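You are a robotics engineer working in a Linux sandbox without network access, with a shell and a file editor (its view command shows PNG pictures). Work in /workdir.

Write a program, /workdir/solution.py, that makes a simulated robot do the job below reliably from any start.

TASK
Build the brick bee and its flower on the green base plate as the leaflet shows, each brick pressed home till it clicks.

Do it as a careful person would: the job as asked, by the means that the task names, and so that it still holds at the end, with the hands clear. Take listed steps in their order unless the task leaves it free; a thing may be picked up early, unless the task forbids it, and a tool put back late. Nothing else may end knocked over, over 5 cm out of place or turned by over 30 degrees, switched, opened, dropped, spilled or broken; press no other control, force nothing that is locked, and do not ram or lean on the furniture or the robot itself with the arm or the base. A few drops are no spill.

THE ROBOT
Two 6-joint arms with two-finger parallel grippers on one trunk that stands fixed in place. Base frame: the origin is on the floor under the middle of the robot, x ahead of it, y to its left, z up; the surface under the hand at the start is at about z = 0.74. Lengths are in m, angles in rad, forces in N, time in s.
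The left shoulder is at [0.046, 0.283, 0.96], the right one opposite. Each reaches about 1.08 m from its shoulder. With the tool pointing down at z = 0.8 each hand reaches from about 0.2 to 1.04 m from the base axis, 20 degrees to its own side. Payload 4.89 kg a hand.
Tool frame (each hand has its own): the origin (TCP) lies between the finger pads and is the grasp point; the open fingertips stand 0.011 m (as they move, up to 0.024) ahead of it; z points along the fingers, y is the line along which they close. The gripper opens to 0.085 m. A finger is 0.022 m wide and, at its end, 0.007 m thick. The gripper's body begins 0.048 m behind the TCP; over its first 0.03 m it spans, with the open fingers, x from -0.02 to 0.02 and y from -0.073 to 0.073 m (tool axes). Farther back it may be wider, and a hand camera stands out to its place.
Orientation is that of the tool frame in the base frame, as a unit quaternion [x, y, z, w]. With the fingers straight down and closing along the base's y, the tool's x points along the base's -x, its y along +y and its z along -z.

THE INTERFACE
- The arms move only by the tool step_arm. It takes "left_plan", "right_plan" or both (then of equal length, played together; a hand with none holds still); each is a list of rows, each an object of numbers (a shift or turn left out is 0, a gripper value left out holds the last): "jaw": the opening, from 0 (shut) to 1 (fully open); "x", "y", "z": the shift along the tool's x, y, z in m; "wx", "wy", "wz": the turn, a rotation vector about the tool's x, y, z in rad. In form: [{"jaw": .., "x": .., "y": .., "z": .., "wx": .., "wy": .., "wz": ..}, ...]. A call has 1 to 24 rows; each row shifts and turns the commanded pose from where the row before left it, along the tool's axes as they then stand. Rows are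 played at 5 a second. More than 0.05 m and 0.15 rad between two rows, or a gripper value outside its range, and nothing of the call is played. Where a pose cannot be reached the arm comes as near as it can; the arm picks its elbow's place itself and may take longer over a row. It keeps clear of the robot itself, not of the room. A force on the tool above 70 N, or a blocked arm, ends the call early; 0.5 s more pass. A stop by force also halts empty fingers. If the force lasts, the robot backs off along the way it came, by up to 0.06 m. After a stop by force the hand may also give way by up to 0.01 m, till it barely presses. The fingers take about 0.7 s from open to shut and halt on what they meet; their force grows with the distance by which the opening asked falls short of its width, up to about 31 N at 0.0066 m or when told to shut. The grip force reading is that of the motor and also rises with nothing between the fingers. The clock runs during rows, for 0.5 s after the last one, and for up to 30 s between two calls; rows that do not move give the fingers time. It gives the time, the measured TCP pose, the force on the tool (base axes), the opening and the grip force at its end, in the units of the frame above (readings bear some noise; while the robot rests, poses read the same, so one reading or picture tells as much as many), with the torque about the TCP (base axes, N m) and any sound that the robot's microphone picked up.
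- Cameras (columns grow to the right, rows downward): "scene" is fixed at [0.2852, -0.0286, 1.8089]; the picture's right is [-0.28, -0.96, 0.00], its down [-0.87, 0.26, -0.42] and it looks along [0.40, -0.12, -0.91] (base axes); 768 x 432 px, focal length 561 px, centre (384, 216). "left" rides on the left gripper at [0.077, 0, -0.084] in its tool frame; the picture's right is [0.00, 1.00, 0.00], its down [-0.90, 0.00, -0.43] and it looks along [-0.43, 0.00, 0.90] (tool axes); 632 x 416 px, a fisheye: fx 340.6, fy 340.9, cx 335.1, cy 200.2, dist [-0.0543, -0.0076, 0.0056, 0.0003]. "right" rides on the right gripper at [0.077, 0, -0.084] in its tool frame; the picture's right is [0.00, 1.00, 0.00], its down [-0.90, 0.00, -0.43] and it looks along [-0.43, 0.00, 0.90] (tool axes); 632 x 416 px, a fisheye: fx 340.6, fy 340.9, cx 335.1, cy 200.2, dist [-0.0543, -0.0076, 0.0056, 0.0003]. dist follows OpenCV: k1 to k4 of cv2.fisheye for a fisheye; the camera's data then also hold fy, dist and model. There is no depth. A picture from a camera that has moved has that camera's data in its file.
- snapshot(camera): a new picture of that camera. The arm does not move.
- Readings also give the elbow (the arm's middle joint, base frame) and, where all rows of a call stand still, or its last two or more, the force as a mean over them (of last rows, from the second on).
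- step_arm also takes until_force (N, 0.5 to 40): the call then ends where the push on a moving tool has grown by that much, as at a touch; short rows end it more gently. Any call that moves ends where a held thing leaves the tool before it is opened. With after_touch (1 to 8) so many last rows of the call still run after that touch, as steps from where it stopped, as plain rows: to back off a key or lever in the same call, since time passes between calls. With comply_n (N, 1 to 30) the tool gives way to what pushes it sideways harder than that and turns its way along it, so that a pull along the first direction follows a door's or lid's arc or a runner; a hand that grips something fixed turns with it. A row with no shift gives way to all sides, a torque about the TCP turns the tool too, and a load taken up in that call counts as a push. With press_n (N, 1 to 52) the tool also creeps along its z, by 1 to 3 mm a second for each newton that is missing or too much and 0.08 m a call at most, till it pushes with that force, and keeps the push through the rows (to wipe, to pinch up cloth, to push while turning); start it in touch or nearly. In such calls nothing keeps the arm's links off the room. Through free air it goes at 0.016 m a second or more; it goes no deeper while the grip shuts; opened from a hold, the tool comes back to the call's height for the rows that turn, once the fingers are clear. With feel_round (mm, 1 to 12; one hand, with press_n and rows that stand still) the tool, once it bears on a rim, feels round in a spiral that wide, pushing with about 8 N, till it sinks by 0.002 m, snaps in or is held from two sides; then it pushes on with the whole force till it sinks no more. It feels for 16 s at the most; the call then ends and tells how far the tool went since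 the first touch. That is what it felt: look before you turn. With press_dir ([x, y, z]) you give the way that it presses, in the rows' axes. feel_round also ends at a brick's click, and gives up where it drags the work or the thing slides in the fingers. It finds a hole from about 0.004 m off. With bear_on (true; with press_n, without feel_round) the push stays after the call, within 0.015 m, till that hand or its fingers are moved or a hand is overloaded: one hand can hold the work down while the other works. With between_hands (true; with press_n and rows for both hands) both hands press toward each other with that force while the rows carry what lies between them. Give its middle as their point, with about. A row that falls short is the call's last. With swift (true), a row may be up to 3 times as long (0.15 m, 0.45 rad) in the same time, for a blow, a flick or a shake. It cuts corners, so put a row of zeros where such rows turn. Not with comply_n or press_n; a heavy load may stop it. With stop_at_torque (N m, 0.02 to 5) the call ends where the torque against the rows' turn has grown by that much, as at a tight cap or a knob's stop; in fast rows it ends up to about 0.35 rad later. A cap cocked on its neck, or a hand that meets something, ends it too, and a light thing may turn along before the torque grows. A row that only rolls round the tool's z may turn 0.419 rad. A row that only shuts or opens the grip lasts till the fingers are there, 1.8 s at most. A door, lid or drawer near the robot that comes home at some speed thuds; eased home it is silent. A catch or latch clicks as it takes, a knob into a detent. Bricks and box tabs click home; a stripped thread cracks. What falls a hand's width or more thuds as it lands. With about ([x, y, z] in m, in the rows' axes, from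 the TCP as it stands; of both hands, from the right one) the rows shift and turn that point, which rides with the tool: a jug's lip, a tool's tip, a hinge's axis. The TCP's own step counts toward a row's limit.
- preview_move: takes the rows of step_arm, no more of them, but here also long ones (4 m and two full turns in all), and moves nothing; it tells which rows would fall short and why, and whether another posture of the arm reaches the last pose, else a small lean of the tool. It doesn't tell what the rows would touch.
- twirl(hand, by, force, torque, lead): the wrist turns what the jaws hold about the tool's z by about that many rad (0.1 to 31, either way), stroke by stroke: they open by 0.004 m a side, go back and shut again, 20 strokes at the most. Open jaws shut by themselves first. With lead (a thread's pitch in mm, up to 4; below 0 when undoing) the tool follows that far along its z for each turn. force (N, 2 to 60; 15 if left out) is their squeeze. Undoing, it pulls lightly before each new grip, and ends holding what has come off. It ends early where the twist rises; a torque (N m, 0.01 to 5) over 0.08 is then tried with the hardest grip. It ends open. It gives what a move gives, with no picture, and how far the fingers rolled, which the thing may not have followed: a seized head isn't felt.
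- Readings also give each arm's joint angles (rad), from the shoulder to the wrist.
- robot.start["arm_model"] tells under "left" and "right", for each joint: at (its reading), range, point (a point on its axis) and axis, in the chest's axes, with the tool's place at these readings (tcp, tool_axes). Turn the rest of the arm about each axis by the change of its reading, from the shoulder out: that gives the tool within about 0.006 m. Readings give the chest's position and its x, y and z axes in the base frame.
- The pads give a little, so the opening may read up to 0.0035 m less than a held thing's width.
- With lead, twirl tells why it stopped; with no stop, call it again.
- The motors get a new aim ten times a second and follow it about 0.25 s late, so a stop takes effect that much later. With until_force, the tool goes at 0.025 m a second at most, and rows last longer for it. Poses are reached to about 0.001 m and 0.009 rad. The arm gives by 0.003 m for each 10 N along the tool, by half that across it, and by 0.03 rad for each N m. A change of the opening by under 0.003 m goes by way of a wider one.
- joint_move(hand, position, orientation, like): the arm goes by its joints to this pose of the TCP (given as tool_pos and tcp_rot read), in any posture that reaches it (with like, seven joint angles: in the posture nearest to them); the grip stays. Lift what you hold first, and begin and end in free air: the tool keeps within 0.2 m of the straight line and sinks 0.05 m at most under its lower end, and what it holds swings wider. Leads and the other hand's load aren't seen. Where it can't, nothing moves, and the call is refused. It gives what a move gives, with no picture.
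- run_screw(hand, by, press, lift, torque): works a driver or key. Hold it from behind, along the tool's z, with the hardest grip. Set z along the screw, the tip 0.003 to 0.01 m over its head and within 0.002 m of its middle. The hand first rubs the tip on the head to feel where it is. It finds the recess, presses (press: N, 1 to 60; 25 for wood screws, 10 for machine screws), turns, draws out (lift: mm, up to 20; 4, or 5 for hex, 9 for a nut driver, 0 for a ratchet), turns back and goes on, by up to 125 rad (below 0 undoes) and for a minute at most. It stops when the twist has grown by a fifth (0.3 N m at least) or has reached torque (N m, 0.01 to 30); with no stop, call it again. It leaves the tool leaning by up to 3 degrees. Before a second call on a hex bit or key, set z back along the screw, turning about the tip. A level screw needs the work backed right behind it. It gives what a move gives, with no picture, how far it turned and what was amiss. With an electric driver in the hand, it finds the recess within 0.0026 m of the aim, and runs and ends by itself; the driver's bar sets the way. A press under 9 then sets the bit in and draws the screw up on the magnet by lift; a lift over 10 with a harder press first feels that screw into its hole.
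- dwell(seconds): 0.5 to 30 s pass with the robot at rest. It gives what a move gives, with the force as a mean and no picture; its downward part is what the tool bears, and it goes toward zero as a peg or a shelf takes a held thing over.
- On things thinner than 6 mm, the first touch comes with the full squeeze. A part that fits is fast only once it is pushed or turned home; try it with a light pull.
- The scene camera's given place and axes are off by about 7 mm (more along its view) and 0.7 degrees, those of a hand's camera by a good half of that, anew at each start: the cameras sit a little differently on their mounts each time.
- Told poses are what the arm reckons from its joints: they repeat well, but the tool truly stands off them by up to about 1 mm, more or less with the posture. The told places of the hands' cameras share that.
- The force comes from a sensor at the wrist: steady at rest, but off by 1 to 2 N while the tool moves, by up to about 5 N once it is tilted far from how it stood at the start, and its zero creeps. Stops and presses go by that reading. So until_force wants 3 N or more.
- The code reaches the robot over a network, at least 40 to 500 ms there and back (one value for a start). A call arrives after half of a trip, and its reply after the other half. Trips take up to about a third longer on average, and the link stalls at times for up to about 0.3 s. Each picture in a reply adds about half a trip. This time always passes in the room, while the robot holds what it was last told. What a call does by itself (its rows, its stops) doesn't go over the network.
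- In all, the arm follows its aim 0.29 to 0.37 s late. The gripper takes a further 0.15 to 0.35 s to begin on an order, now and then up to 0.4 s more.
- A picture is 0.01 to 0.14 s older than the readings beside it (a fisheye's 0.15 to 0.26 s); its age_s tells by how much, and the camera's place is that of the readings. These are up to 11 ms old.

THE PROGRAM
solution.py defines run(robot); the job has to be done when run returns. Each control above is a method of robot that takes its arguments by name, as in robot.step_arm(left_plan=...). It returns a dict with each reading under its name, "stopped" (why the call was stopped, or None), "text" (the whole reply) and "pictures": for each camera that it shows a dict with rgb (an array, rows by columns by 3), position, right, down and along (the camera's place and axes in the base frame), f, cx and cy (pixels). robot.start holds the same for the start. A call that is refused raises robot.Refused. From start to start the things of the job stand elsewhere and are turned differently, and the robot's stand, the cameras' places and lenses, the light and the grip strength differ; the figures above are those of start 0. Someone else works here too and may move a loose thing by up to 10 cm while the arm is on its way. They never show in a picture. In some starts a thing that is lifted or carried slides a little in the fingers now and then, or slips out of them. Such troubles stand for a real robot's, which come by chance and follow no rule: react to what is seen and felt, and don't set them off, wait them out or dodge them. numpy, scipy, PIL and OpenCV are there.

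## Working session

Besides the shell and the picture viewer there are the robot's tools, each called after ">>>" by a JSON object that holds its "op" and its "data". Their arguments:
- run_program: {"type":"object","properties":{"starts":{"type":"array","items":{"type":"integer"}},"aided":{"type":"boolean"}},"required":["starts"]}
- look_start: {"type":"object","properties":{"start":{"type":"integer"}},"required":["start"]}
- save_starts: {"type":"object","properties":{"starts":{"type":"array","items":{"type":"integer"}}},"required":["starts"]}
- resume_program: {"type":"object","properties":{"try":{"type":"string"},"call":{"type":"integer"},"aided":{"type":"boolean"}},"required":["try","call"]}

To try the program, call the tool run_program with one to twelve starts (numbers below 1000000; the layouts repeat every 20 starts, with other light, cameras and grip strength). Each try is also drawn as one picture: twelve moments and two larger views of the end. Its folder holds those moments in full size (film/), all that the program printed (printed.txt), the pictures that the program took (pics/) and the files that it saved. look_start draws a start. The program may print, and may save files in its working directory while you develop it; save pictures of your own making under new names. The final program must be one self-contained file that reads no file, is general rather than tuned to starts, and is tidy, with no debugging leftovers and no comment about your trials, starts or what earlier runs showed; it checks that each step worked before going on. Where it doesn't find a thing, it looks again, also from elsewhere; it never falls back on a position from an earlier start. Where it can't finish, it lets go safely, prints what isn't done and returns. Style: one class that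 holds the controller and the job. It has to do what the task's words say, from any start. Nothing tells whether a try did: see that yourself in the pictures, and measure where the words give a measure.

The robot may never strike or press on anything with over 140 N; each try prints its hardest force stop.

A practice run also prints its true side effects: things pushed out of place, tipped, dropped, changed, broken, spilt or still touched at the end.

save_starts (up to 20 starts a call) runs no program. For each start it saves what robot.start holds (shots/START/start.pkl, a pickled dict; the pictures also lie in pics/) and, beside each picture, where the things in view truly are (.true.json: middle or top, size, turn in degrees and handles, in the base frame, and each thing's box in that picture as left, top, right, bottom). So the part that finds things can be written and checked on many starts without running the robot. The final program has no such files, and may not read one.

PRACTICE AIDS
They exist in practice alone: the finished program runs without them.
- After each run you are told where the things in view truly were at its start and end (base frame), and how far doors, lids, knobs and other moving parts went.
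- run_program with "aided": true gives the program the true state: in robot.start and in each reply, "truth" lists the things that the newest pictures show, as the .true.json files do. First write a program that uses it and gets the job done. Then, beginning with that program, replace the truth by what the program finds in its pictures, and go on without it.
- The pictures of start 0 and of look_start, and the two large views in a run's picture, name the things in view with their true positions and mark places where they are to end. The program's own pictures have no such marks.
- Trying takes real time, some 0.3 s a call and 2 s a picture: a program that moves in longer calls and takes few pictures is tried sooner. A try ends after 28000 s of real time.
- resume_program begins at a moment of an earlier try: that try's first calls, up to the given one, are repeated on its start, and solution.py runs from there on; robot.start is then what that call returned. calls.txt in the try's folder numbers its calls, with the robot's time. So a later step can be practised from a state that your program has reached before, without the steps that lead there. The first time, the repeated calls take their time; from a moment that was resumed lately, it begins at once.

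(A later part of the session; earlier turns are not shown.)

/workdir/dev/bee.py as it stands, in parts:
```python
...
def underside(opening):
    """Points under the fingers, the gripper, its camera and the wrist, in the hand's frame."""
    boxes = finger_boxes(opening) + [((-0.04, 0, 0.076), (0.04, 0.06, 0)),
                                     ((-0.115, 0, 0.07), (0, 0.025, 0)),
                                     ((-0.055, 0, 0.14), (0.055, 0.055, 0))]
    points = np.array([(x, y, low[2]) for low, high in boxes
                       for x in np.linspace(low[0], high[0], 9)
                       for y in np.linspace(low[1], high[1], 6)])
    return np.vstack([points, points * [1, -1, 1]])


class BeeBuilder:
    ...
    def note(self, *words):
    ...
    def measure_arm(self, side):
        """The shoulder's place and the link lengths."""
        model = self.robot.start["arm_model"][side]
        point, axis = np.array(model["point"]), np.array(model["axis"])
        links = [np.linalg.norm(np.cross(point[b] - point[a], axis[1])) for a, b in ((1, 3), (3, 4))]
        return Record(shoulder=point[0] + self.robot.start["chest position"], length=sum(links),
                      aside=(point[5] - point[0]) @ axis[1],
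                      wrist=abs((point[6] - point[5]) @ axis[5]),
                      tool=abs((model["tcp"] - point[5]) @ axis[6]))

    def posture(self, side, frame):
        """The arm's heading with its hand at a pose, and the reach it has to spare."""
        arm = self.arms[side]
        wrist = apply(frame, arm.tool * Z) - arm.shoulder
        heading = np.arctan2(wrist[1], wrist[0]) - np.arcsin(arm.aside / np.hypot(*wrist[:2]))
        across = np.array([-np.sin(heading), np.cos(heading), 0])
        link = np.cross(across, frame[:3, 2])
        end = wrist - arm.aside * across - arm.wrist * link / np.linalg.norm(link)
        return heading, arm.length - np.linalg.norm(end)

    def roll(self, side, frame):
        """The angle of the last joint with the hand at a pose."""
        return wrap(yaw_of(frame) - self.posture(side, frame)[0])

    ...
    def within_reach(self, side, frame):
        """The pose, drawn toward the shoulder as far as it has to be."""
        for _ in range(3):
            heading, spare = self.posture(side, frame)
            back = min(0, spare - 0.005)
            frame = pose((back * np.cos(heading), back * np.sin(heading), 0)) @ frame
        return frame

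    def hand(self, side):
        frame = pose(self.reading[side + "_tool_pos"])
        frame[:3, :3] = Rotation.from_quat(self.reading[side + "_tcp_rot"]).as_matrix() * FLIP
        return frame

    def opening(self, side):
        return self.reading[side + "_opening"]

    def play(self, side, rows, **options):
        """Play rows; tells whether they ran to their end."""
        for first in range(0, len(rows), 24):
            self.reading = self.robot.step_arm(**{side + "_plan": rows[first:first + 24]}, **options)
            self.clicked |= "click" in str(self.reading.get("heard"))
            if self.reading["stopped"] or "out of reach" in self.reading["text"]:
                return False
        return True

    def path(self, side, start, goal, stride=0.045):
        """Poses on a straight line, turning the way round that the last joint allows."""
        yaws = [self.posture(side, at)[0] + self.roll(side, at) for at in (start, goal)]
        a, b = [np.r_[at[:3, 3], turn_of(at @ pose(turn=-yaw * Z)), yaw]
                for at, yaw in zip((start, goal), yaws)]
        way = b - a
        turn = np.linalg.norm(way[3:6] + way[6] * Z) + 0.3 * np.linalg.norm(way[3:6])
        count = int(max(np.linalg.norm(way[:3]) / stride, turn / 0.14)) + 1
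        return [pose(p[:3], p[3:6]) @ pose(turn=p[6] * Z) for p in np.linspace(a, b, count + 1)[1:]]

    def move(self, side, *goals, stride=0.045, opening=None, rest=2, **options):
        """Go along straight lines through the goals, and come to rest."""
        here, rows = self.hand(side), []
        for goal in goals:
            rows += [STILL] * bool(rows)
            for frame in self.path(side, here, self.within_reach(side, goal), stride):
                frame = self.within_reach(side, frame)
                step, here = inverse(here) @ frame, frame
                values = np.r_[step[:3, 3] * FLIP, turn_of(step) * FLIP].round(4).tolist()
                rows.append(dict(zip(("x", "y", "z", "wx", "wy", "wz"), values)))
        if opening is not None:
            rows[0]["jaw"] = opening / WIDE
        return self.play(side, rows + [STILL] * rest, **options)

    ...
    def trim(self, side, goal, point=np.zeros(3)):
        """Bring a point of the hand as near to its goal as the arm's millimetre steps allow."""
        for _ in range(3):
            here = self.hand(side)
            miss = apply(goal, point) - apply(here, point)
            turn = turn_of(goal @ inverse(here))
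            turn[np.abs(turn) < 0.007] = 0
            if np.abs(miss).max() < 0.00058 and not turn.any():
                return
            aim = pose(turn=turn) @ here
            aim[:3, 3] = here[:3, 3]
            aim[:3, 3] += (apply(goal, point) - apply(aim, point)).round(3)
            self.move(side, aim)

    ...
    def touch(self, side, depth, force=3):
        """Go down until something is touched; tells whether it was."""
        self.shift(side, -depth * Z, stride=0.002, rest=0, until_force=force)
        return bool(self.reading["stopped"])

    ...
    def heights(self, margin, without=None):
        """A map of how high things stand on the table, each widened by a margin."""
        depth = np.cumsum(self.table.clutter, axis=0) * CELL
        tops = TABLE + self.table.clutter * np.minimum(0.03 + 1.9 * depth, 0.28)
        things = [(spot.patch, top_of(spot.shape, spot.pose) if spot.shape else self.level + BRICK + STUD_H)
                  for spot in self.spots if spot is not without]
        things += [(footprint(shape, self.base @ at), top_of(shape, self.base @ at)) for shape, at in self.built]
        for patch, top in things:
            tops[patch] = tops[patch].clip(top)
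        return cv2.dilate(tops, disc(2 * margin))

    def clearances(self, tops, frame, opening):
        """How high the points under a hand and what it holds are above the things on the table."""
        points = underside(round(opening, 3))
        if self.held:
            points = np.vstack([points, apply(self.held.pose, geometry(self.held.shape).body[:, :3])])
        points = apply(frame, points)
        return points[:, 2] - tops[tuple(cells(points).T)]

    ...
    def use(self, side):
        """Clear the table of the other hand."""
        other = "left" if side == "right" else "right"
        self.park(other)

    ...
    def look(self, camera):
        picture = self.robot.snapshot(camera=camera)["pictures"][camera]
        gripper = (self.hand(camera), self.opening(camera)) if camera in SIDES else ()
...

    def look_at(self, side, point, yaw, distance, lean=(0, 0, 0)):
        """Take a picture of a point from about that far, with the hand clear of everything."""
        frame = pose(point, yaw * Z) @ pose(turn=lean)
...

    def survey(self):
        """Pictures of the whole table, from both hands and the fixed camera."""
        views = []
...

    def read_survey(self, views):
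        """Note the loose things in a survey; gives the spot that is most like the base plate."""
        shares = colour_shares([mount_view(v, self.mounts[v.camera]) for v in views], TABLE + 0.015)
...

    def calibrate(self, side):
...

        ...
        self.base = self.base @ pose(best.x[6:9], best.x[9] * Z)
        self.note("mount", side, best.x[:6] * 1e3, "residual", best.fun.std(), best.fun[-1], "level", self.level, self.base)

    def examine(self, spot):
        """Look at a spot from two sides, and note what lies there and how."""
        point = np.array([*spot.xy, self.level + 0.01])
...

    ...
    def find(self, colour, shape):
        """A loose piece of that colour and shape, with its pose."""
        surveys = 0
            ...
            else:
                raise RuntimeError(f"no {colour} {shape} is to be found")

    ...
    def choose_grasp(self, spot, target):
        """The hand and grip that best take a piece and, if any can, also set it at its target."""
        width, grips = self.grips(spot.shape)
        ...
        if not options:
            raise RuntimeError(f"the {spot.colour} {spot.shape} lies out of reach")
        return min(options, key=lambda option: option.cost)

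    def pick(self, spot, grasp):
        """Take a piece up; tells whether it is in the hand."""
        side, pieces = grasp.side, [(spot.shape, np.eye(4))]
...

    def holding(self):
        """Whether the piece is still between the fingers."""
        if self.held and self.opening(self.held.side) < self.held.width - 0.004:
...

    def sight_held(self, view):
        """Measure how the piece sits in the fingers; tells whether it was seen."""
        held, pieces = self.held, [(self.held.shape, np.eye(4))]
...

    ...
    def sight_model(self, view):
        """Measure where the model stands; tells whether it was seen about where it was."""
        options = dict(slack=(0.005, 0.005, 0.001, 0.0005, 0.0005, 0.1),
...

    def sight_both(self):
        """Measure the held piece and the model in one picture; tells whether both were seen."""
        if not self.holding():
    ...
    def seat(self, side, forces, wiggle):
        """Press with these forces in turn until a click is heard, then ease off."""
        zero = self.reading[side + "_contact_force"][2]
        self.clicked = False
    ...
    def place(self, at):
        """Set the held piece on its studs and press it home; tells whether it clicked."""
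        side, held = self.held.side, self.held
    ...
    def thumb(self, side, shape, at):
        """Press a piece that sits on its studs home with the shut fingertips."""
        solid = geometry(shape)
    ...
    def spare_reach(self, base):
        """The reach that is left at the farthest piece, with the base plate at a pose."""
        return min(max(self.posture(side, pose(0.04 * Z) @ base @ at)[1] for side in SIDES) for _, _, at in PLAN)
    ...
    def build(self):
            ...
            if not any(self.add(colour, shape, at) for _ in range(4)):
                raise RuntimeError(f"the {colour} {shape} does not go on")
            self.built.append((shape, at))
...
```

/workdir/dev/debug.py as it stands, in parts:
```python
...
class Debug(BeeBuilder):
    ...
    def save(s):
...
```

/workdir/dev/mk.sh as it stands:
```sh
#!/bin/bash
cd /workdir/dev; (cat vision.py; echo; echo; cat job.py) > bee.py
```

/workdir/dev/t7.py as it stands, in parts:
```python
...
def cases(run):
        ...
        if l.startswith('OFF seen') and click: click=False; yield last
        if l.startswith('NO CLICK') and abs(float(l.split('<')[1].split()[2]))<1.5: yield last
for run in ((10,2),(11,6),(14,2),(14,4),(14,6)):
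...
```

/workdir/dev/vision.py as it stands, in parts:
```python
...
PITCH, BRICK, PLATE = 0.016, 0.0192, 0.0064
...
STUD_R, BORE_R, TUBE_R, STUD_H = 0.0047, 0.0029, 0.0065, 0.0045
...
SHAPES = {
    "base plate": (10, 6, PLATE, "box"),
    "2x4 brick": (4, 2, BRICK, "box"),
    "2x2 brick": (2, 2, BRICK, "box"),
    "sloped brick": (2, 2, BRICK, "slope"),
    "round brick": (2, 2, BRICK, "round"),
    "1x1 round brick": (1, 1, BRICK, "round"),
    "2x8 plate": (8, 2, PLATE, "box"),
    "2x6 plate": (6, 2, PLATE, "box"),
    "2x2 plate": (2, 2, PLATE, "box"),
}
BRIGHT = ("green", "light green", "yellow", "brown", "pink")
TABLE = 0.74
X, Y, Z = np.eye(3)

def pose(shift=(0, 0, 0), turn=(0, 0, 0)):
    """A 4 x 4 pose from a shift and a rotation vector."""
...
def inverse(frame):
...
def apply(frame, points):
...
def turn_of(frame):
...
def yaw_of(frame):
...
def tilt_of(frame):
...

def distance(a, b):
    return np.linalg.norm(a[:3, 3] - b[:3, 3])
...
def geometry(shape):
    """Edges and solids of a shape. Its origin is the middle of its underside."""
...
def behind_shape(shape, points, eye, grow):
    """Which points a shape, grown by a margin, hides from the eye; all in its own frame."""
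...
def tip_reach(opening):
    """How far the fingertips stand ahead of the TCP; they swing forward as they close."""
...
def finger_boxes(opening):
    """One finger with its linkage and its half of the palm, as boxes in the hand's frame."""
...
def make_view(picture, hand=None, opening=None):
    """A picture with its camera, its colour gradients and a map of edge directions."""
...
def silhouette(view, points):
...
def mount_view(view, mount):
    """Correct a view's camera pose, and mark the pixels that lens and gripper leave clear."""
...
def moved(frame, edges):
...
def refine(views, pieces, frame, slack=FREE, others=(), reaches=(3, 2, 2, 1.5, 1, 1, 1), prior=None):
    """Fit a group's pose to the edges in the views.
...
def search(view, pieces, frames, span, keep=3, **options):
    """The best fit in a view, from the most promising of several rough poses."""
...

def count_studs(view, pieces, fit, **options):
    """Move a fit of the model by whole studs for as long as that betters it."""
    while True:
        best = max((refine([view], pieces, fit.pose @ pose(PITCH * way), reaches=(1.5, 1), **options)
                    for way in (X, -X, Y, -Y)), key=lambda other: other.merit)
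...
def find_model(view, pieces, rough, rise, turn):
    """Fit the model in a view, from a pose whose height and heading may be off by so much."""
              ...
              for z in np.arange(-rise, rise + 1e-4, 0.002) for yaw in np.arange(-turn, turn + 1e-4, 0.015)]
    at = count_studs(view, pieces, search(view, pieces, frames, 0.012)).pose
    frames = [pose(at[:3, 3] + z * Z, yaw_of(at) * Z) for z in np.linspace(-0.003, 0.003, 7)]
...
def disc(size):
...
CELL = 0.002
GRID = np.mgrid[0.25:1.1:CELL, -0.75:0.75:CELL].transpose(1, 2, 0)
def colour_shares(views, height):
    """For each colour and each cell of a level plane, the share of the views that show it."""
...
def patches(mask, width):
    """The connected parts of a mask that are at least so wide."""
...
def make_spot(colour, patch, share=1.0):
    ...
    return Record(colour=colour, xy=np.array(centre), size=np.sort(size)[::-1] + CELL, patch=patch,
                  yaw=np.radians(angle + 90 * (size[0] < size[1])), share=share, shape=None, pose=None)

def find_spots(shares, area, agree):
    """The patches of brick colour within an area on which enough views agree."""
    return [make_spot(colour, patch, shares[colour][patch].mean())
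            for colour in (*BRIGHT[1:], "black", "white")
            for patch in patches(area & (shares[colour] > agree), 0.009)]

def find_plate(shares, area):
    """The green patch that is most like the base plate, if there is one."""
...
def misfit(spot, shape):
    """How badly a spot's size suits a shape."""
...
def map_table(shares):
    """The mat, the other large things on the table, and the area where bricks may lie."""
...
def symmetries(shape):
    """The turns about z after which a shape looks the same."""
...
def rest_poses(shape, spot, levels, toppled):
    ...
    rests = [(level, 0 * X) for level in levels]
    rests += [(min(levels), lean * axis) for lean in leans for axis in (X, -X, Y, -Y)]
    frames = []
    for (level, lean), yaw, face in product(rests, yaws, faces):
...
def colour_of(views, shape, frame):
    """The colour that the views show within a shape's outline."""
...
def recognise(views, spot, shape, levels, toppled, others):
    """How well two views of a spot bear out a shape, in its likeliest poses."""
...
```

View /workdir/tmp/a.png

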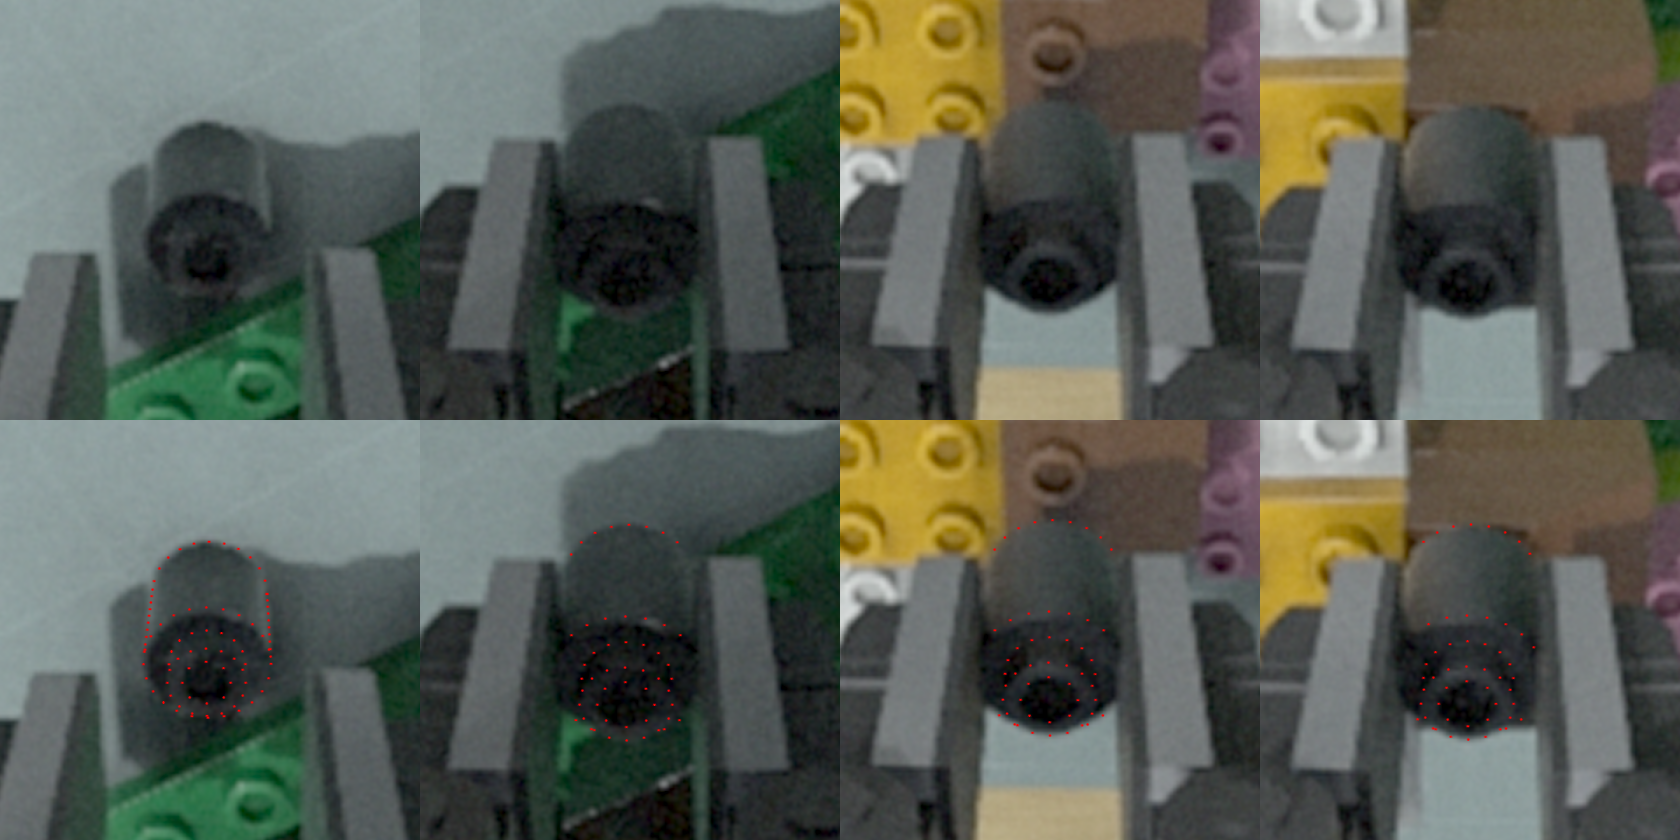

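```bash
cd /workdir/dev; cp job.py job_v1.py; python3 - <<'E'
import re
v=open('vision.py').read()
v=v.replace('''def count_studs(view, pieces, fit, **options):
    """Move a fit of the model by whole studs for as long as that betters it."""
    while True:
        best = max((refine([view], pieces,''','''def count_studs(views, pieces, fit, **options):
    """Move a fit by whole studs for as long as that betters it."""
    while True:
        best = max((refine(views, pieces,''')
v=v.replace("count_studs(view, pieces, search","count_studs([view], pieces, search")
v=v.replace('''    rests += [(min(levels), lean * axis) for lean in leans for axis in (X, -X, Y, -Y)]
''','''    foot = np.mean(levels) if toppled else min(levels)
    rests += [(foot, lean * axis) for lean in leans for axis in (X, -X, Y, -Y)]
''')
v=v.replace('''def distance(a, b):''','''def unit(vector):
    return vector / max(np.linalg.norm(vector), 1e-9)


def distance(a, b):''')
open('vision.py','w').write(v)
E
cat > job.py <<'E'
# The leaflet, in its order: colour, shape, place in studs from the base plate's middle,
# height of the underside above the base plate's top, and turn in degrees.
# The fingers close along each piece's own y.
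BELLY, BACK = BRICK + PLATE, 3 * BRICK + PLATE
LEAFLET = [
    ("black", "2x4 brick", 1, 0, 0, 90),
    ("black", "2x4 brick", -3, 0, 0, 90),
    ("light green", "round brick", 4, -2, 0, 0),
    ("pink", "round brick", 4, -2, BRICK, 0),
    ("black", "2x8 plate", -1, 0, BRICK, 0),
    ("yellow", "2x2 brick", -4, 0, BELLY, 0),
    ("black", "2x2 brick", -2, 0, BELLY, 0),
    ("yellow", "2x2 brick", 0, 0, BELLY, 0),
    ("brown", "2x2 brick", 2, 0, BELLY, 0),
    ("yellow", "sloped brick", -4, 0, BELLY + BRICK, 180),
    ("black", "2x2 brick", -2, 0, BELLY + BRICK, 0),
    ("yellow", "2x2 brick", 0, 0, BELLY + BRICK, 0),
    ("brown", "2x2 brick", 2, 0, BELLY + BRICK, 0),
    ("white", "2x6 plate", -2, 0, BACK, 90),
    ("white", "2x6 plate", 0, 0, BACK, 90),
    ("black", "2x2 plate", -2, 0, BACK + PLATE, 0),
    ("yellow", "2x2 plate", 0, 0, BACK + PLATE, 0),
    ("brown", "sloped brick", 2, 0, BACK, 0),
    ("black", "1x1 round brick", 1.5, 0.5, BACK + BRICK, 90),
    ("black", "1x1 round brick", 1.5, -0.5, BACK + BRICK, 90),
]
PLAN = [(colour, shape, pose((u * PITCH, v * PITCH, PLATE + height), np.radians(turn) * Z))
        for colour, shape, u, v, height, turn in LEAFLET]
# The first and the second push in N that press a piece home, by its length in studs.
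PUSHES = {1: (16, 24), 2: (24, 32), 4: (32, 36)}
SIDES = {"left": 1, "right": -1}
WIDE, ROOM = 0.085, 0.007
# A hand's frame is its tool frame turned so that z points up and x away from the camera.
FLIP = np.array([-1, 1, -1])
ABOVE = pose(0.026 * Z)
STILL = {"z": 0.0}
SPIRAL = np.r_[0, np.linspace(0.001, 0.0028, 17) * np.exp(np.arange(17) * 0.25j * np.pi), 0]
WIGGLE = [STILL] * 4 + [{"x": step.real, "y": step.imag} for step in np.diff(SPIRAL.round(4)).tolist()]


def wrap(angle):
    return (angle + np.pi) % (2 * np.pi) - np.pi


def cells(points):
    index = np.round((points[..., :2] - GRID[0, 0]) / CELL).astype(np.int32)
    return index.clip(0, np.subtract(GRID.shape[:2], 1)).astype(np.int32)


def footprint(shape, frame):
    hull = cv2.convexHull(cells(apply(frame, geometry(shape).points))[:, ::-1].copy())
    return cv2.fillConvexPoly(np.zeros(GRID.shape[:2], np.uint8), hull, 1) > 0


def top_of(shape, frame):
    return apply(frame, geometry(shape).points)[:, 2].max()


@lru_cache(None)
def underside(opening):
    """Points under the fingers, the gripper, its camera and the wrist, in the hand's frame."""
    boxes = finger_boxes(opening) + [((-0.04, 0, 0.076), (0.04, 0.06)), ((-0.115, 0, 0.07), (0, 0.025))]
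    boxes += [((-0.055, 0, z), (0.055, 0.055)) for z in (0.14, 0.2, 0.26, 0.32)]
    points = np.array([(x, y, low[2]) for low, high in boxes
                       for x in np.linspace(low[0], high[0], 9)
                       for y in np.linspace(low[1], high[1], 6)])
    return np.vstack([points, points * [1, -1, 1]])


def building_grips(shape):
    """The grips from above with which a piece can be pressed home among its neighbours."""
    solid = geometry(shape)
    width, room, tips = 2 * solid.half[1], ROOM, 0.008
    if shape == "2x8 plate":
        tips = 0.0016
    elif solid.height == PLATE:
        width, room, tips = PITCH + 2 * STUD_R, 0.004, PLATE - 0.0003
    place = (-0.003 * (solid.form == "slope"), 0, tips + tip_reach(width))
    return [Record(turn=turn, hand=pose(place, yaw * Z), width=width, opening=width + room, tilt=0, undone=0,
                   builds=True) for turn in symmetries(shape) for yaw in (0, np.pi)]


def closing_axes(shape, frame):
    """The nearly level lines, in its own frame, along which the fingers can close on a piece."""
    solid = geometry(shape)
    axes = [Y, Z] if solid.form == "slope" else [X, Y]
    if solid.form == "round":
        level = unit(np.cross(Z, frame[2, :3]) + 1e-4 * X)
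        axes = [apply(pose(turn=spin * Z), level) for spin in np.arange(0, 3, np.pi / 6)]
    return [sign * axis for axis in axes for sign in (1, -1)
            if abs(frame[2, :3] @ axis) < 0.6 and np.ptp(solid.points @ axis) < WIDE - 2 * ROOM]


def righting_grip(shape, frame, axis, lean):
    """A leaning grip on a piece that lies anyhow, with the hand's tilt that best sets it upright."""
    solid, up = geometry(shape), frame[2, :3]
    ahead = unit(np.cross(axis, up))
    hand = np.eye(4)
    hand[:3, :3] = np.column_stack([ahead, axis, np.cross(ahead, axis)])
    hand = hand @ pose(turn=lean * Y)
    across = solid.points @ axis
    width = np.ptp(across)
    middle = solid.middle - 0.004 * (solid.form == "slope") * X
    middle = middle + (across.min() + width / 2 - middle @ axis) * axis
    hand[:3, 3] = middle + (tip_reach(width) - 0.007) * hand[:3, 2]
    tips = np.array([(x, y, -tip_reach(width)) for x in (-0.011, 0.011) for y in (-width / 2, width / 2)])

    def over(points, way):
        return (apply(hand, points) @ way).min() - (solid.points @ way).min()

    def upward(tilt):
        return hand[:3, :3] @ (-np.sin(tilt), 0, np.cos(tilt))

    hand[:3, 3] += max(0, 0.002 - over(tips, up)) * upward(lean)
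    wanted = hand[0 if abs(axis[2]) > 0.5 else 2, :3]
    needed = wrap(np.arctan2(-wanted[0], wanted[2]) - lean - 0.7) + 0.7
    body = underside(0)[underside(0)[:, 2] > 0.03]
    tilts = np.linspace(lean, min(lean + needed, 1.5) if needed > -0.7 else lean, 40)
    tilt = next((t for t in tilts[::-1] if over(body, upward(t)) > 0.005), lean)
    hand[:3, 3] += max(0, 0.002 - over(tips, upward(tilt))) * upward(tilt)
    return Record(turn=np.eye(4), hand=hand, width=width, opening=width + ROOM, tilt=tilt,
                  undone=abs(lean + needed - tilt) + 2 * abs(axis[2]), builds=False)


class BeeBuilder:
    def __init__(self, robot):
        self.robot = robot
        self.reading = robot.start
        self.arms = {side: self.measure_arm(side) for side in SIDES}
        self.mounts = {camera: np.eye(4) for camera in (*SIDES, "scene")}
        self.level = TABLE
        self.base = self.table = None
        self.spots = []
        self.built = [("base plate", np.eye(4))]
        self.held = None
        self.clicked = False

    # Arms

    def measure_arm(self, side):
        """The shoulder's place and the link lengths."""
        model = self.robot.start["arm_model"][side]
        point, axis = np.array(model["point"]), np.array(model["axis"])
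        links = [np.linalg.norm(np.cross(point[b] - point[a], axis[1])) for a, b in ((1, 3), (3, 4))]
        return Record(shoulder=point[0] + self.robot.start["chest position"], length=sum(links),
                      aside=(point[5] - point[0]) @ axis[1],
                      wrist=abs((point[6] - point[5]) @ axis[5]),
                      tool=abs((model["tcp"] - point[5]) @ axis[6]))

    def posture(self, side, frame):
        """The arm's heading with its hand at a pose, and the reach it has to spare."""
        arm = self.arms[side]
        wrist = apply(frame, arm.tool * Z) - arm.shoulder
        heading = np.arctan2(wrist[1], wrist[0]) - np.arcsin(arm.aside / np.hypot(*wrist[:2]))
        across = np.array([-np.sin(heading), np.cos(heading), 0])
        end = wrist - arm.aside * across - arm.wrist * unit(np.cross(across, frame[:3, 2]))
        return heading, arm.length - np.linalg.norm(end)

    def roll(self, side, frame):
        """The angle of the last joint with the hand at a pose."""
        return wrap(yaw_of(frame) - self.posture(side, frame)[0])

    def reaches(self, side, frame, spare=0.006):
        return self.posture(side, frame)[1] > spare and abs(self.roll(side, frame)) < 2.85

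    def within_reach(self, side, frame):
        """The pose, drawn toward the shoulder as far as it has to be."""
        for _ in range(3):
            heading, spare = self.posture(side, frame)
            back = min(0, spare - 0.005)
            frame = pose((back * np.cos(heading), back * np.sin(heading), 0)) @ frame
        return frame

    def hand(self, side):
        frame = pose(self.reading[side + "_tool_pos"])
        frame[:3, :3] = Rotation.from_quat(self.reading[side + "_tcp_rot"]).as_matrix() * FLIP
        return frame

    def opening(self, side):
        return self.reading[side + "_opening"]

    def play(self, side, rows, **options):
        """Play rows; tells whether they ran to their end."""
        for first in range(0, len(rows), 24):
            self.reading = self.robot.step_arm(**{side + "_plan": rows[first:first + 24]}, **options)
            self.clicked |= "click" in str(self.reading.get("heard"))
            if self.reading["stopped"] or "out of reach" in self.reading["text"]:
                return False
        return True

    def path(self, side, start, goal, stride=0.045):
        """Poses on a straight line, turning the way round that the last joint allows."""
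        yaws = [self.posture(side, at)[0] + self.roll(side, at) for at in (start, goal)]
        a, b = [np.r_[at[:3, 3], turn_of(at @ pose(turn=-yaw * Z)), yaw]
                for at, yaw in zip((start, goal), yaws)]
        way = b - a
        turn = np.linalg.norm(way[3:6] + way[6] * Z) + 0.3 * np.linalg.norm(way[3:6])
        count = int(max(np.linalg.norm(way[:3]) / stride, turn / 0.14)) + 1
        return [pose(p[:3], p[3:6]) @ pose(turn=p[6] * Z) for p in np.linspace(a, b, count + 1)[1:]]

    def move(self, side, *goals, stride=0.045, opening=None, rest=2, **options):
        """Go along straight lines through the goals, and come to rest."""
        here, rows = self.hand(side), []
        for goal in goals:
            rows += [STILL] * bool(rows)
            for frame in self.path(side, here, self.within_reach(side, goal), stride):
                frame = self.within_reach(side, frame)
                step, here = inverse(here) @ frame, frame
                values = np.r_[step[:3, 3] * FLIP, turn_of(step) * FLIP].round(4).tolist()
                rows.append(dict(zip(("x", "y", "z", "wx", "wy", "wz"), values)))
        if opening is not None:
            rows[0]["jaw"] = opening / WIDE
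        return self.play(side, rows + [STILL] * rest, **options)

    def shift(self, side, by, **options):
        return self.move(side, pose(by) @ self.hand(side), **options)

    def trim(self, side, goal, point=np.zeros(3)):
        """Bring a point of the hand as near to its goal as the arm's millimetre steps allow."""
        for _ in range(3):
            here = self.hand(side)
            miss = apply(goal, point) - apply(here, point)
            turn = turn_of(goal @ inverse(here))
            turn[np.abs(turn) < 0.007] = 0
            if np.abs(miss).max() < 0.00058 and not turn.any():
                return
            aim = pose(turn=turn) @ here
            aim[:3, 3] = here[:3, 3]
            aim[:3, 3] += (apply(goal, point) - apply(aim, point)).round(3)
            self.move(side, aim)

    def jaws(self, side, opening):
        self.play(side, [{"jaw": float(np.clip(opening / WIDE, 0, 1))}])

    def touch(self, side, depth, force=3):
        """Go down until something is touched; tells whether it was."""
        self.shift(side, -depth * Z, stride=0.002, rest=0, until_force=force)
        return bool(self.reading["stopped"])

    def press(self, side, force, rows=(STILL,) * 8):
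        down = -self.hand(side)[2, :3] * FLIP
        self.play(side, list(rows), press_n=float(np.clip(force, 1, 52)), press_dir=down.round(4).tolist())

    def model(self):
        """The base plate and the pieces on it, with their poses."""
        return [(shape, self.base @ at) for shape, at in self.built]

    def heights(self, margin, spots=None):
        """A map of how high things stand on the table, each widened by a margin."""
        depth = np.cumsum(self.table.clutter, axis=0) * CELL
        tops = TABLE + self.table.clutter * np.minimum(0.03 + 1.9 * depth, 0.28)
        things = [(spot.patch, spot.top) for spot in (self.spots if spots is None else spots)]
        for patch, top in things + [(footprint(*piece), top_of(*piece)) for piece in self.model()]:
            tops[patch] = tops[patch].clip(top)
        return cv2.dilate(tops, disc(2 * margin))

    def clearances(self, tops, frame, opening):
        """How high the points under a hand and what it holds are above the things on the table."""
        points = underside(round(opening, 3))
        if self.held:
            points = np.vstack([points, apply(self.held.pose, geometry(self.held.shape).points)])
        points = apply(frame, points)
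        return points[:, 2] - tops[tuple(cells(points).T)]

    def travel(self, side, goal, opening=None):
        """Go to a pose, over whatever stands in the way; tells whether the hand got there."""
        start, tops = self.hand(side), self.heights(0.012)
        widths = np.linspace(self.opening(side), opening or 0, 3 if opening else 1)
        goal = self.within_reach(side, goal)
        for floor in np.arange(min(start[2, 3], goal[2, 3]), TABLE + 0.2, 0.01).tolist() + [TABLE + 0.2]:
            ends = [self.within_reach(side, pose(max(0, floor - at[2, 3]) * Z) @ at) for at in (start, goal)]
            way = product(self.path(side, *ends, 0.01), widths)
            if all(self.clearances(tops, at, width).min() > 0.007 for at, width in way):
                break
        over = [end for end, at in zip(ends, (start, goal)) if end[2, 3] > at[2, 3] + 1e-4]
        return self.move(side, *over, goal, opening=opening)

    def use(self, side):
        """Clear the table of the other hand."""
        self.park("left" if side == "right" else "right")

    def park(self, side):
        here, goal = self.hand(side), pose((0.42, 0.6 * SIDES[side], TABLE + 0.28))
        if distance(here, goal) > 0.03:
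            self.move(side, pose(max(0, TABLE + 0.19 - here[2, 3]) * Z) @ here, goal, rest=0)

    # Looking

    def look(self, camera):
        picture = self.robot.snapshot(camera=camera)["pictures"][camera]
        gripper = (self.hand(camera), self.opening(camera)) if camera in SIDES else ()
        view = mount_view(make_view(picture, *gripper), self.mounts[camera])
        view.camera = camera
        return view

    def look_at(self, side, point, yaw, nearest, lean=(0, 0, 0)):
        """Take a picture of a point from about that far, with the hand clear of everything."""
        frame = pose(point, yaw * Z) @ pose(turn=lean)
        tops = self.heights(0.015)
        for away in np.arange(nearest, nearest + 0.12, 0.01):
            goal = self.within_reach(side, frame @ pose((0.077 - 0.43 * away, 0, 0.9 * away - 0.084)))
            if self.clearances(tops, goal, WIDE).min() > 0.01:
                break
        self.travel(side, goal, WIDE)
        return self.look(side)

    def side_for(self, point):
        """Choose the hand that is to look at a point, and make room for it."""
        sides = [side for side in SIDES if self.reaches(side, pose(point + 0.07 * Z), 0.02)]
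        side = min(sides or SIDES, key=lambda s: distance(self.hand(s), pose(point))
                   if sides else -self.posture(s, pose(point))[1])
        self.use(side)
        return side

    def survey(self):
        """Pictures of the whole table, from both hands and the fixed camera."""
        views = []
        for side, sign in SIDES.items():
            self.use(side)
            self.shift(side, max(0, TABLE + 0.2 - self.hand(side)[2, 3]) * Z, rest=0)
            for x, y in ((0.46, 0.42), (0.46, 0.14), (0.64, 0.14), (0.82, 0.14), (0.82, 0.42), (0.64, 0.42)):
                self.move(side, pose((x, sign * y, TABLE + 0.28)), opening=WIDE)
                views.append(self.look(side))
            self.park(side)
        return views + [self.look("scene")]

    def read_survey(self, views, model=(), agree=0.5):
        """Note the loose things in a survey; gives the spot that is most like the base plate."""
        for view in views:
            mount_view(view, self.mounts[view.camera])
            for shape, at in model[1:]:
                view.clear *= 1 - cv2.dilate(silhouette(view, apply(at, geometry(shape).points)), np.ones((5, 5)))
        shares = colour_shares(views, TABLE + 0.015)
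        self.table = map_table(shares)
        self.spots = find_spots(shares, self.table.area, agree)
        return find_plate(shares, self.table.area)

    def feel_level(self, side, heading):
        """Measure how high the mat is, by touching a stud of the base plate."""
        stud = apply(self.base, np.array([PITCH / 2, PITCH / 2, PLATE + STUD_H]))
        over = pose(stud + (tip_reach(0) + 0.016) * Z, heading * Z)
        if self.reaches(side, over) and self.travel(side, over, 0.004) and self.touch(side, 0.03):
            self.level = self.hand(side)[2, 3] - tip_reach(0) - PLATE - STUD_H + 0.0004

    def calibrate(self, side):
        """Find how a hand's camera sits, from views of the base plate; tells whether they agree."""
        self.use(side)
        heading = self.posture(side, self.base)[0]
        views, fits = [], []
        for yaw, lean in ((0, (0, 0, 0)), (-1.2, (0, 0, 0)), (-0.3, (0.35, 0.1, 0)),
                          (0.3, (-0.35, 0.1, 0)), (1.2, (0, 0, 0))):
            view = self.look_at(side, self.base[:3, 3], heading / 2 + yaw, 0.19, lean)
            fit = find_model(view, self.built, self.base, *((0.008, 0.015) if views else (0.026, 0.09)))
            self.note("cal", fit.quality)
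            if fit.quality > 0.4:
                views.append(view)
                fits.append(inverse(view.pose) @ fit.pose)
                self.base = pose(fit.pose[:3, 3], yaw_of(fit.pose) * Z)
                if self.level == TABLE:
                    self.feel_level(side, heading)
        if len(views) < 4:
            return False

        def misses(x):
            mount, base = pose(x[:3], x[3:6]), self.base @ pose(x[6:9], x[9] * Z)
            errors = [inverse(base) @ view.told @ mount @ fit for view, fit in zip(views, fits)]
            felt = (base[2, 3] - self.level) * (self.level != TABLE)
            return np.r_[np.ravel([np.r_[e[:3, 3], 0.1 * turn_of(e)] for e in errors]), felt] * 1e3

        best = least_squares(misses, np.zeros(10), loss="soft_l1", f_scale=0.4)
        self.note("mount", side, best.x[:6] * 1e3, "residual", best.fun.std(), np.abs(best.fun).max(), best.fun[-1], "level", self.level, self.base)
        if np.abs(best.fun).max() > 2.5:
            return False
        self.mounts[side] = pose(best.x[:3], best.x[3:6])
        self.base = self.base @ pose(best.x[6:9], best.x[9] * Z)
        return True

    def prepare(self):
        """Find the base plate and the loose pieces, and calibrate the hands' cameras."""
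        for _ in range(4):
            views, self.level = self.survey(), TABLE
            plate = self.read_survey(views)
            if plate is None:
                continue
            self.base = pose((*plate.xy, TABLE + 0.006), plate.yaw * Z)
            if all(map(self.calibrate, sorted(SIDES, key=lambda side: -self.posture(side, self.base)[1]))):
                self.read_survey(views)
                self.level = self.base[2, 3]
                self.base = max((self.base @ turn for turn in symmetries("base plate")), key=self.spare_reach)
                return
            self.note("WARN calibration repeated")
        raise RuntimeError("the base plate is not to be found")

    def find_base(self, roughs):
        """Look for the model near these poses; tells whether it is there."""
        point = np.r_[roughs[0][:2, 3], max(top_of(*piece) for piece in self.model())]
        view = self.look_at(self.side_for(point), point, 0, 0.17)
        fit = max((find_model(view, self.built, rough, 0, 0.12) for rough in roughs), key=lambda f: f.merit)
        self.note("base q", fit.quality, inverse(self.base) @ fit.pose)
        if fit.quality > 0.4:
            self.base = pose((*fit.pose[:2, 3], self.level), yaw_of(fit.pose) * Z)
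        return fit.quality > 0.4

    def resurvey(self, agree=0.5):
        """Look the table over again, keeping what is known of the pieces that have not moved."""
        before, views = self.spots, self.survey()
        if not self.find_base([self.base]):
            plate = self.read_survey(views)
            if plate is None or not self.find_base([pose((*plate.xy, self.level), plate.yaw * Z) @ turn
                                                    for turn in symmetries("base plate")]):
                print("The model is not where it was looked for.")
        self.read_survey(views, self.model(), agree)
        hidden = self.heights(0.004, []) > self.level + BRICK
        for spot in before:
            if not spot.shape and spot.colour and spot.pose is not None and hidden[tuple(cells(spot.xy))]:
                self.spots.append(spot)
            elif spot.shape and any(s.colour == spot.colour and np.linalg.norm(s.xy - spot.xy) < 0.01
                                    for s in self.spots):
                self.locate(spot, spot.pose)

    def examine(self, spot, wanted):
        """Look at a spot from two sides, and note what lies there and how."""
        under = self.heights(0.004, [])[tuple(cells(spot.xy))]
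        levels = (under, under - PLATE - STUD_H) if under > TABLE else (self.level, TABLE)
        point, model = np.array([*spot.xy, levels[0] + 0.01]), self.model()
        side = self.side_for(point)

        def hindrance(yaw):
            eyes = [apply(pose(point, (yaw + half) * Z), np.array([-0.08, 0, 0.17])) for half in (-0.55, 0.55)]
            points = np.column_stack([GRID[spot.patch], np.full(spot.patch.sum(), point[2])])
            hidden = [np.any([behind_shape(shape, apply(inverse(at), points), apply(inverse(at), eye), 0)
                              for shape, at in model], axis=0) for eye in eyes]
            return np.mean(hidden) + 0.05 * abs(yaw) + (abs(self.roll(side, pose(point, yaw * Z))) > 2.25)

        facing = min(np.linspace(-2, 2, 9), key=hindrance)
        yaws = sorted((facing - 0.55, facing + 0.55), key=lambda yaw: abs(yaw - yaw_of(self.hand(side))))
        views = [self.look_at(side, point, yaw, 0.16) for yaw in yaws]
        shapes = {shape for _, shape, _ in PLAN[len(self.built) - 1:]}
        least = min(misfit(spot, shape) for shape in shapes)
        fits = [fit for shape in sorted(shapes) if misfit(spot, shape) < least + 0.6 or shape == wanted
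                for fit in recognise(views, spot, shape, levels, False, model)]
        if max(fits, key=lambda fit: fit.merit).quality < 0.55:
            fits += recognise(views, spot, wanted, levels, True, model)
        best = max(fits, key=lambda fit: fit.merit)
        fit = count_studs(views, [(best.shape, np.eye(4))], best, others=model)
        self.note("examine", spot.colour, spot.size * 1e3, "->", colour_of(views, best.shape, fit.pose), best.shape, fit.quality, fit.merit, fit.pose, "tilt %.0f" % np.degrees(tilt_of(fit.pose)), "WARN junk" * bool(fit.quality < 0.36))
        if fit.quality > 0.36:
            spot.colour, spot.shape = colour_of(views, best.shape, fit.pose), best.shape
            self.locate(spot, fit.pose)
            return
        if spot.size[0] > 2 * geometry(wanted).half[0] + 0.016:
            half = (GRID - spot.xy) @ (np.cos(spot.yaw), np.sin(spot.yaw)) > 0
            self.spots += [make_spot(spot.colour, spot.patch & part, spot.share / 2) for part in (half, ~half)]
        spot.colour = None

    def locate(self, spot, frame):
        """Note a known piece's pose, and take it out of the spots that it was a part of."""
        patch = footprint(spot.shape, frame)
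        near = cv2.dilate(patch.astype(np.uint8), disc(0.016)) > 0
        parts = [s for s in self.spots if s.pose is None and (s is spot or (s.patch & near).any())]
        rest = [make_spot(s.colour, part, s.share) for s in parts for part in patches(s.patch & ~near, 0.009)]
        gone = {id(s) for s in parts + [spot]}
        self.spots = [s for s in self.spots if id(s) not in gone and not patch[tuple(cells(s.xy))]] + rest + [spot]
        spot.pose, spot.patch, spot.top = frame, patch, top_of(spot.shape, frame)
        spot.xy = apply(frame, geometry(spot.shape).middle)[:2]

    def find(self, colour, shape):
        """A loose piece of that colour and shape, with its pose."""
        for agree, colours in ((None, [colour]), (0.5, [colour]), (0.75, [colour]), (0.3, COLOURS)):
            if agree:
                self.note("WARN not found", agree)
                self.resurvey(agree)
            for _ in range(30):
                for spot in self.spots:
                    if (spot.colour, spot.shape) == (colour, shape):
                        return spot
                unknown = [s for s in self.spots if not s.shape and s.colour in colours
                           and misfit(s, shape) < (1.5 if agree else 1)]
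                if not unknown:
                    break
                self.examine(min(unknown, key=lambda s: misfit(s, shape) - s.share + (s.colour != colour)
                                 - (s.pose is not None)), shape)
        raise RuntimeError(f"no {colour} {shape} is to be found")

    # Picking

    def choose_grasp(self, spot, target, failures):
        """The hand and grip that best take a piece and, if any can, also set it at its target."""
        grips = building_grips(spot.shape) * int(tilt_of(spot.pose) < 0.65)
        grips += [righting_grip(spot.shape, spot.pose, axis, lean)
                  for axis in closing_axes(spot.shape, spot.pose) for lean in (-0.62, -0.36, 0, 0.4, 0.8)]
        others = [other for other in self.spots if other is not spot]
        tight, loose = self.heights(0.002, others), self.heights(0.008, others)
        options = []
        for side, grip in product(SIDES, grips):
            take, put = spot.pose @ grip.turn @ grip.hand, target @ grip.hand
            if not self.reaches(side, take):
                continue
            direct = grip.builds and self.reaches(side, pose(0.01 * Z) @ put, 0.008)
            hits = [int((self.clearances(tops, at, grip.opening) < 0).sum())
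                    for tops, at in ((tight, take), (loose, take), (tight, take @ ABOVE))]
            cost = 3 * min(hits[0], 1) + 0.2 * hits[0] + 0.03 * hits[1] + hits[2] + 3 * abs(take[2, 1])
            cost += 0.2 * yaw_of(take) ** 2 + distance(self.hand(side), take)
            cost += 0.3 * yaw_of(put) ** 2 if direct else 10 + 10 * grip.undone + tilt_of(take)
            cost += 7 * sum(distance(take, at) < 0.008 and abs(take[:3, 1] @ at[:3, 1]) > 0.95 for at in failures)
            options.append(Record(**vars(grip), cost=cost, side=side, direct=direct, take=take, hits=hits))
        if not options:
            raise RuntimeError(f"the {spot.colour} {spot.shape} lies out of reach")
        return min(options, key=lambda option: option.cost)

    def pick(self, spot, grasp):
        """Take a piece up; tells whether it is in the hand."""
        side, frame = grasp.side, spot.pose @ grasp.turn
        self.use(side)
        self.travel(side, grasp.take @ ABOVE, grasp.opening)
        view, stand = self.look(side), pose(frame[:3, 3], yaw_of(frame) * Z)
        pieces = [(spot.shape, inverse(stand) @ frame)]
        options = dict(slack=(0.002, 0.002, 0.0003, 0.01, 0.01, 0.05), others=self.model())
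        fit = count_studs([view], pieces, search(view, pieces, [stand], 0.005, **options), **options)
        self.note("pick", side, grasp.direct, grasp.hits, "tilt", grasp.tilt, grasp.undone, "q", fit.quality, "moved", inverse(stand) @ fit.pose)
        if fit.quality < 0.25 or distance(fit.pose, stand) > 0.006:
            return False
        frame = fit.pose @ pieces[0][1]
        take = frame @ grasp.hand
        if self.move(side, take @ pose(0.02 * Z), take @ pose(0.002 * Z), stride=0.005, until_force=6):
            self.trim(side, take)
            self.jaws(side, 0)
        self.note("gripped", self.opening(side), grasp.width, inverse(self.hand(side)) @ frame)
        if abs(self.opening(side) - grasp.width) > 0.0025:
            self.jaws(side, max(self.opening(side), grasp.width) + 0.004)
            self.move(side, take @ ABOVE, stride=0.015)
            return False
        self.spots = [other for other in self.spots if other is not spot]
        held = inverse(self.hand(side)) @ frame
        held[1, 3] = inverse(grasp.hand)[1, 3]
        self.held = Record(side=side, spot=spot, shape=spot.shape, width=self.opening(side), pose=held,
                           tilt=grasp.tilt)
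        self.move(side, pose(0.009 * Z) @ self.hand(side) @ ABOVE, stride=0.02)
        return self.holding() and self.sight_held(self.look(side))

    def holding(self):
        """Whether the piece is still between the fingers."""
        held = self.held
        if held and self.opening(held.side) < held.width - 0.004:
            self.note("SLIPPED", self.hand(held.side))
            self.held = None
            self.locate(held.spot, self.hand(held.side) @ held.pose)
        return self.held is not None

    def sight_held(self, view):
        """Measure how the piece sits in the fingers; tells whether it was seen."""
        held, pieces = self.held, [(self.held.shape, np.eye(4))]
        frame = view.hand @ held.pose
        fit = search(view, pieces, [frame], 0.002, prior=frame, slack=(0.001, 0.001, 0.0003, 0.004, 0.004, 0.03))
        slid = refine([view], pieces, fit.pose, (0.002, 0.002, 0.002, 0.05, 0.05, 0.05))
        if slid.quality < 0.5:
            frames = [view.hand @ pose(drop * Z) @ held.pose @ pose(turn=pitch * Y)
                      for drop in np.arange(-0.008, 0.007, 0.002) for pitch in np.arange(-0.21, 0.22, 0.07)]
            wide = search(view, pieces, frames, 0.008, keep=5, slack=(0.002, 0.002, 0.002, 0.01, 0.05, 0.05))
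            slid = wide if wide.merit > slid.merit + 8 else slid
        self.note("held q", fit.quality, inverse(frame) @ fit.pose, "free", slid.quality, inverse(frame) @ slid.pose, "SLID" * bool(slid.merit > fit.merit + 12))
        if slid.merit > fit.merit + 12:
            fit = slid
        if fit.quality > 0.25:
            held.pose = inverse(view.hand) @ fit.pose
        return fit.quality > 0.25

    def release(self, room=ROOM, back=0.026):
        side = self.held.side
        self.jaws(side, self.opening(side) + room)
        self.held = None
        self.move(side, self.hand(side) @ pose(back * Z), stride=0.015)

    def free_place(self):
        """The hand's pose that lays the held piece on an open part of the mat which both hands reach."""
        held, side = self.held, self.held.side
        free = self.table.mat & (self.heights(0.002) <= TABLE)
        room = cv2.distanceTransform(free.astype(np.uint8), cv2.DIST_L2, 5)[::4, ::4].ravel() * CELL
        places, tops = GRID[::4, ::4].reshape(-1, 2), self.heights(0.012)
        cost = 0.03 * np.linalg.norm(places - self.hand(side)[:2, 3], axis=1) - room.clip(0, 0.08)
        tilted = pose(turn=held.tilt * Y)
        sideways = 1.2 * ((tilted @ held.pose)[0, 2] > 0.7)
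        for index in cost.argsort():
            place = pose((*places[index], self.level))
            if room[index] < 0.02 or not all(self.reaches(other, place, 0.03) for other in SIDES):
                continue
            hand = pose(turn=(self.posture(side, place)[0] + sideways) * Z) @ tilted
            points = apply(hand @ held.pose, geometry(held.shape).points)
            hand[:3, 3] = place[:3, 3] - (*points[:, :2].mean(0), points[:, 2].min())
            if all(self.reaches(side, at, 0.02) and self.clearances(tops, at, held.width + 0.02).min() > 0
                   for at in (hand, hand @ pose(0.06 * Z))):
                return hand
        raise RuntimeError("there is no room to put a piece down")

    def set_down(self):
        """Put the held piece down on the mat."""
        held, side = self.held, self.held.side
        self.note("set down", held.tilt, self.free_place())
        self.travel(side, pose(0.008 * Z) @ self.free_place())
        if self.holding():
            self.touch(side, 0.016)
            self.locate(held.spot, self.hand(side) @ held.pose)
            self.release(0.02, 0.06)

    # Building

    def sight_model(self, view):
        """Measure where the model stands; tells whether it was seen about where it was."""
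        options = dict(slack=(0.005, 0.005, 0.001, 0.0005, 0.0005, 0.1),
                       others=[(self.held.shape, view.hand @ self.held.pose)] if self.held else [])
        fit = search(view, self.built, [self.base], 0.005, **options)
        if fit.quality < 0.6:
            frames = [self.base @ pose(turn=yaw * Z) for yaw in np.arange(-0.1, 0.11, 0.02)]
            fit = max(fit, search(view, self.built, frames, 0.01, **options), key=lambda f: f.merit)
        fit = count_studs([view], self.built, fit, **options)
        self.note("model q", fit.quality, inverse(self.base) @ fit.pose)
        if fit.quality > 0.4:
            self.base = pose(fit.pose[:3, 3], yaw_of(fit.pose) * Z)
        return fit.quality > 0.4

    def sight_both(self):
        """Measure the held piece and the model in one picture; tells whether both were seen."""
        if not self.holding():
            return False
        view = self.look(self.held.side)
        return self.sight_held(view) and self.sight_model(view)

    def seat(self, side, presses):
        """Touch down and press, with each force and its rows in turn, until a click is heard."""
        zero = self.reading[side + "_contact_force"][2]
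        self.clicked = False
        self.touch(side, 0.01)
        for force, rows in presses:
            if not self.clicked:
                self.press(side, zero + force, rows)
        self.press(side, zero + 2, [STILL] * 6)
        return self.clicked

    def place(self, at):
        """Set the held piece on its studs and press it home; tells whether it clicked."""
        side, held = self.held.side, self.held
        beside = [other for shape, other in self.built if top_of(shape, other) > at[2, 3] + PLATE]
        nearest = min((at[:3, 3] - other[:3, 3] for other in beside), key=np.linalg.norm, default=0 * Z)
        aside = 0.002 * unit(nearest * (X + Y))
        first, second = PUSHES[min(SHAPES[held.shape][0], 4)]

        def goal(height, shift=0):
            return self.base @ pose(shift + (STUD_H + height) * Z) @ at @ inverse(held.pose)

        self.travel(side, goal(0.025, aside))
        if not self.sight_both():
            return False
        self.move(side, goal(0.021, aside), goal(0.003, aside), stride=0.005, until_force=6)
        for _ in range(3):
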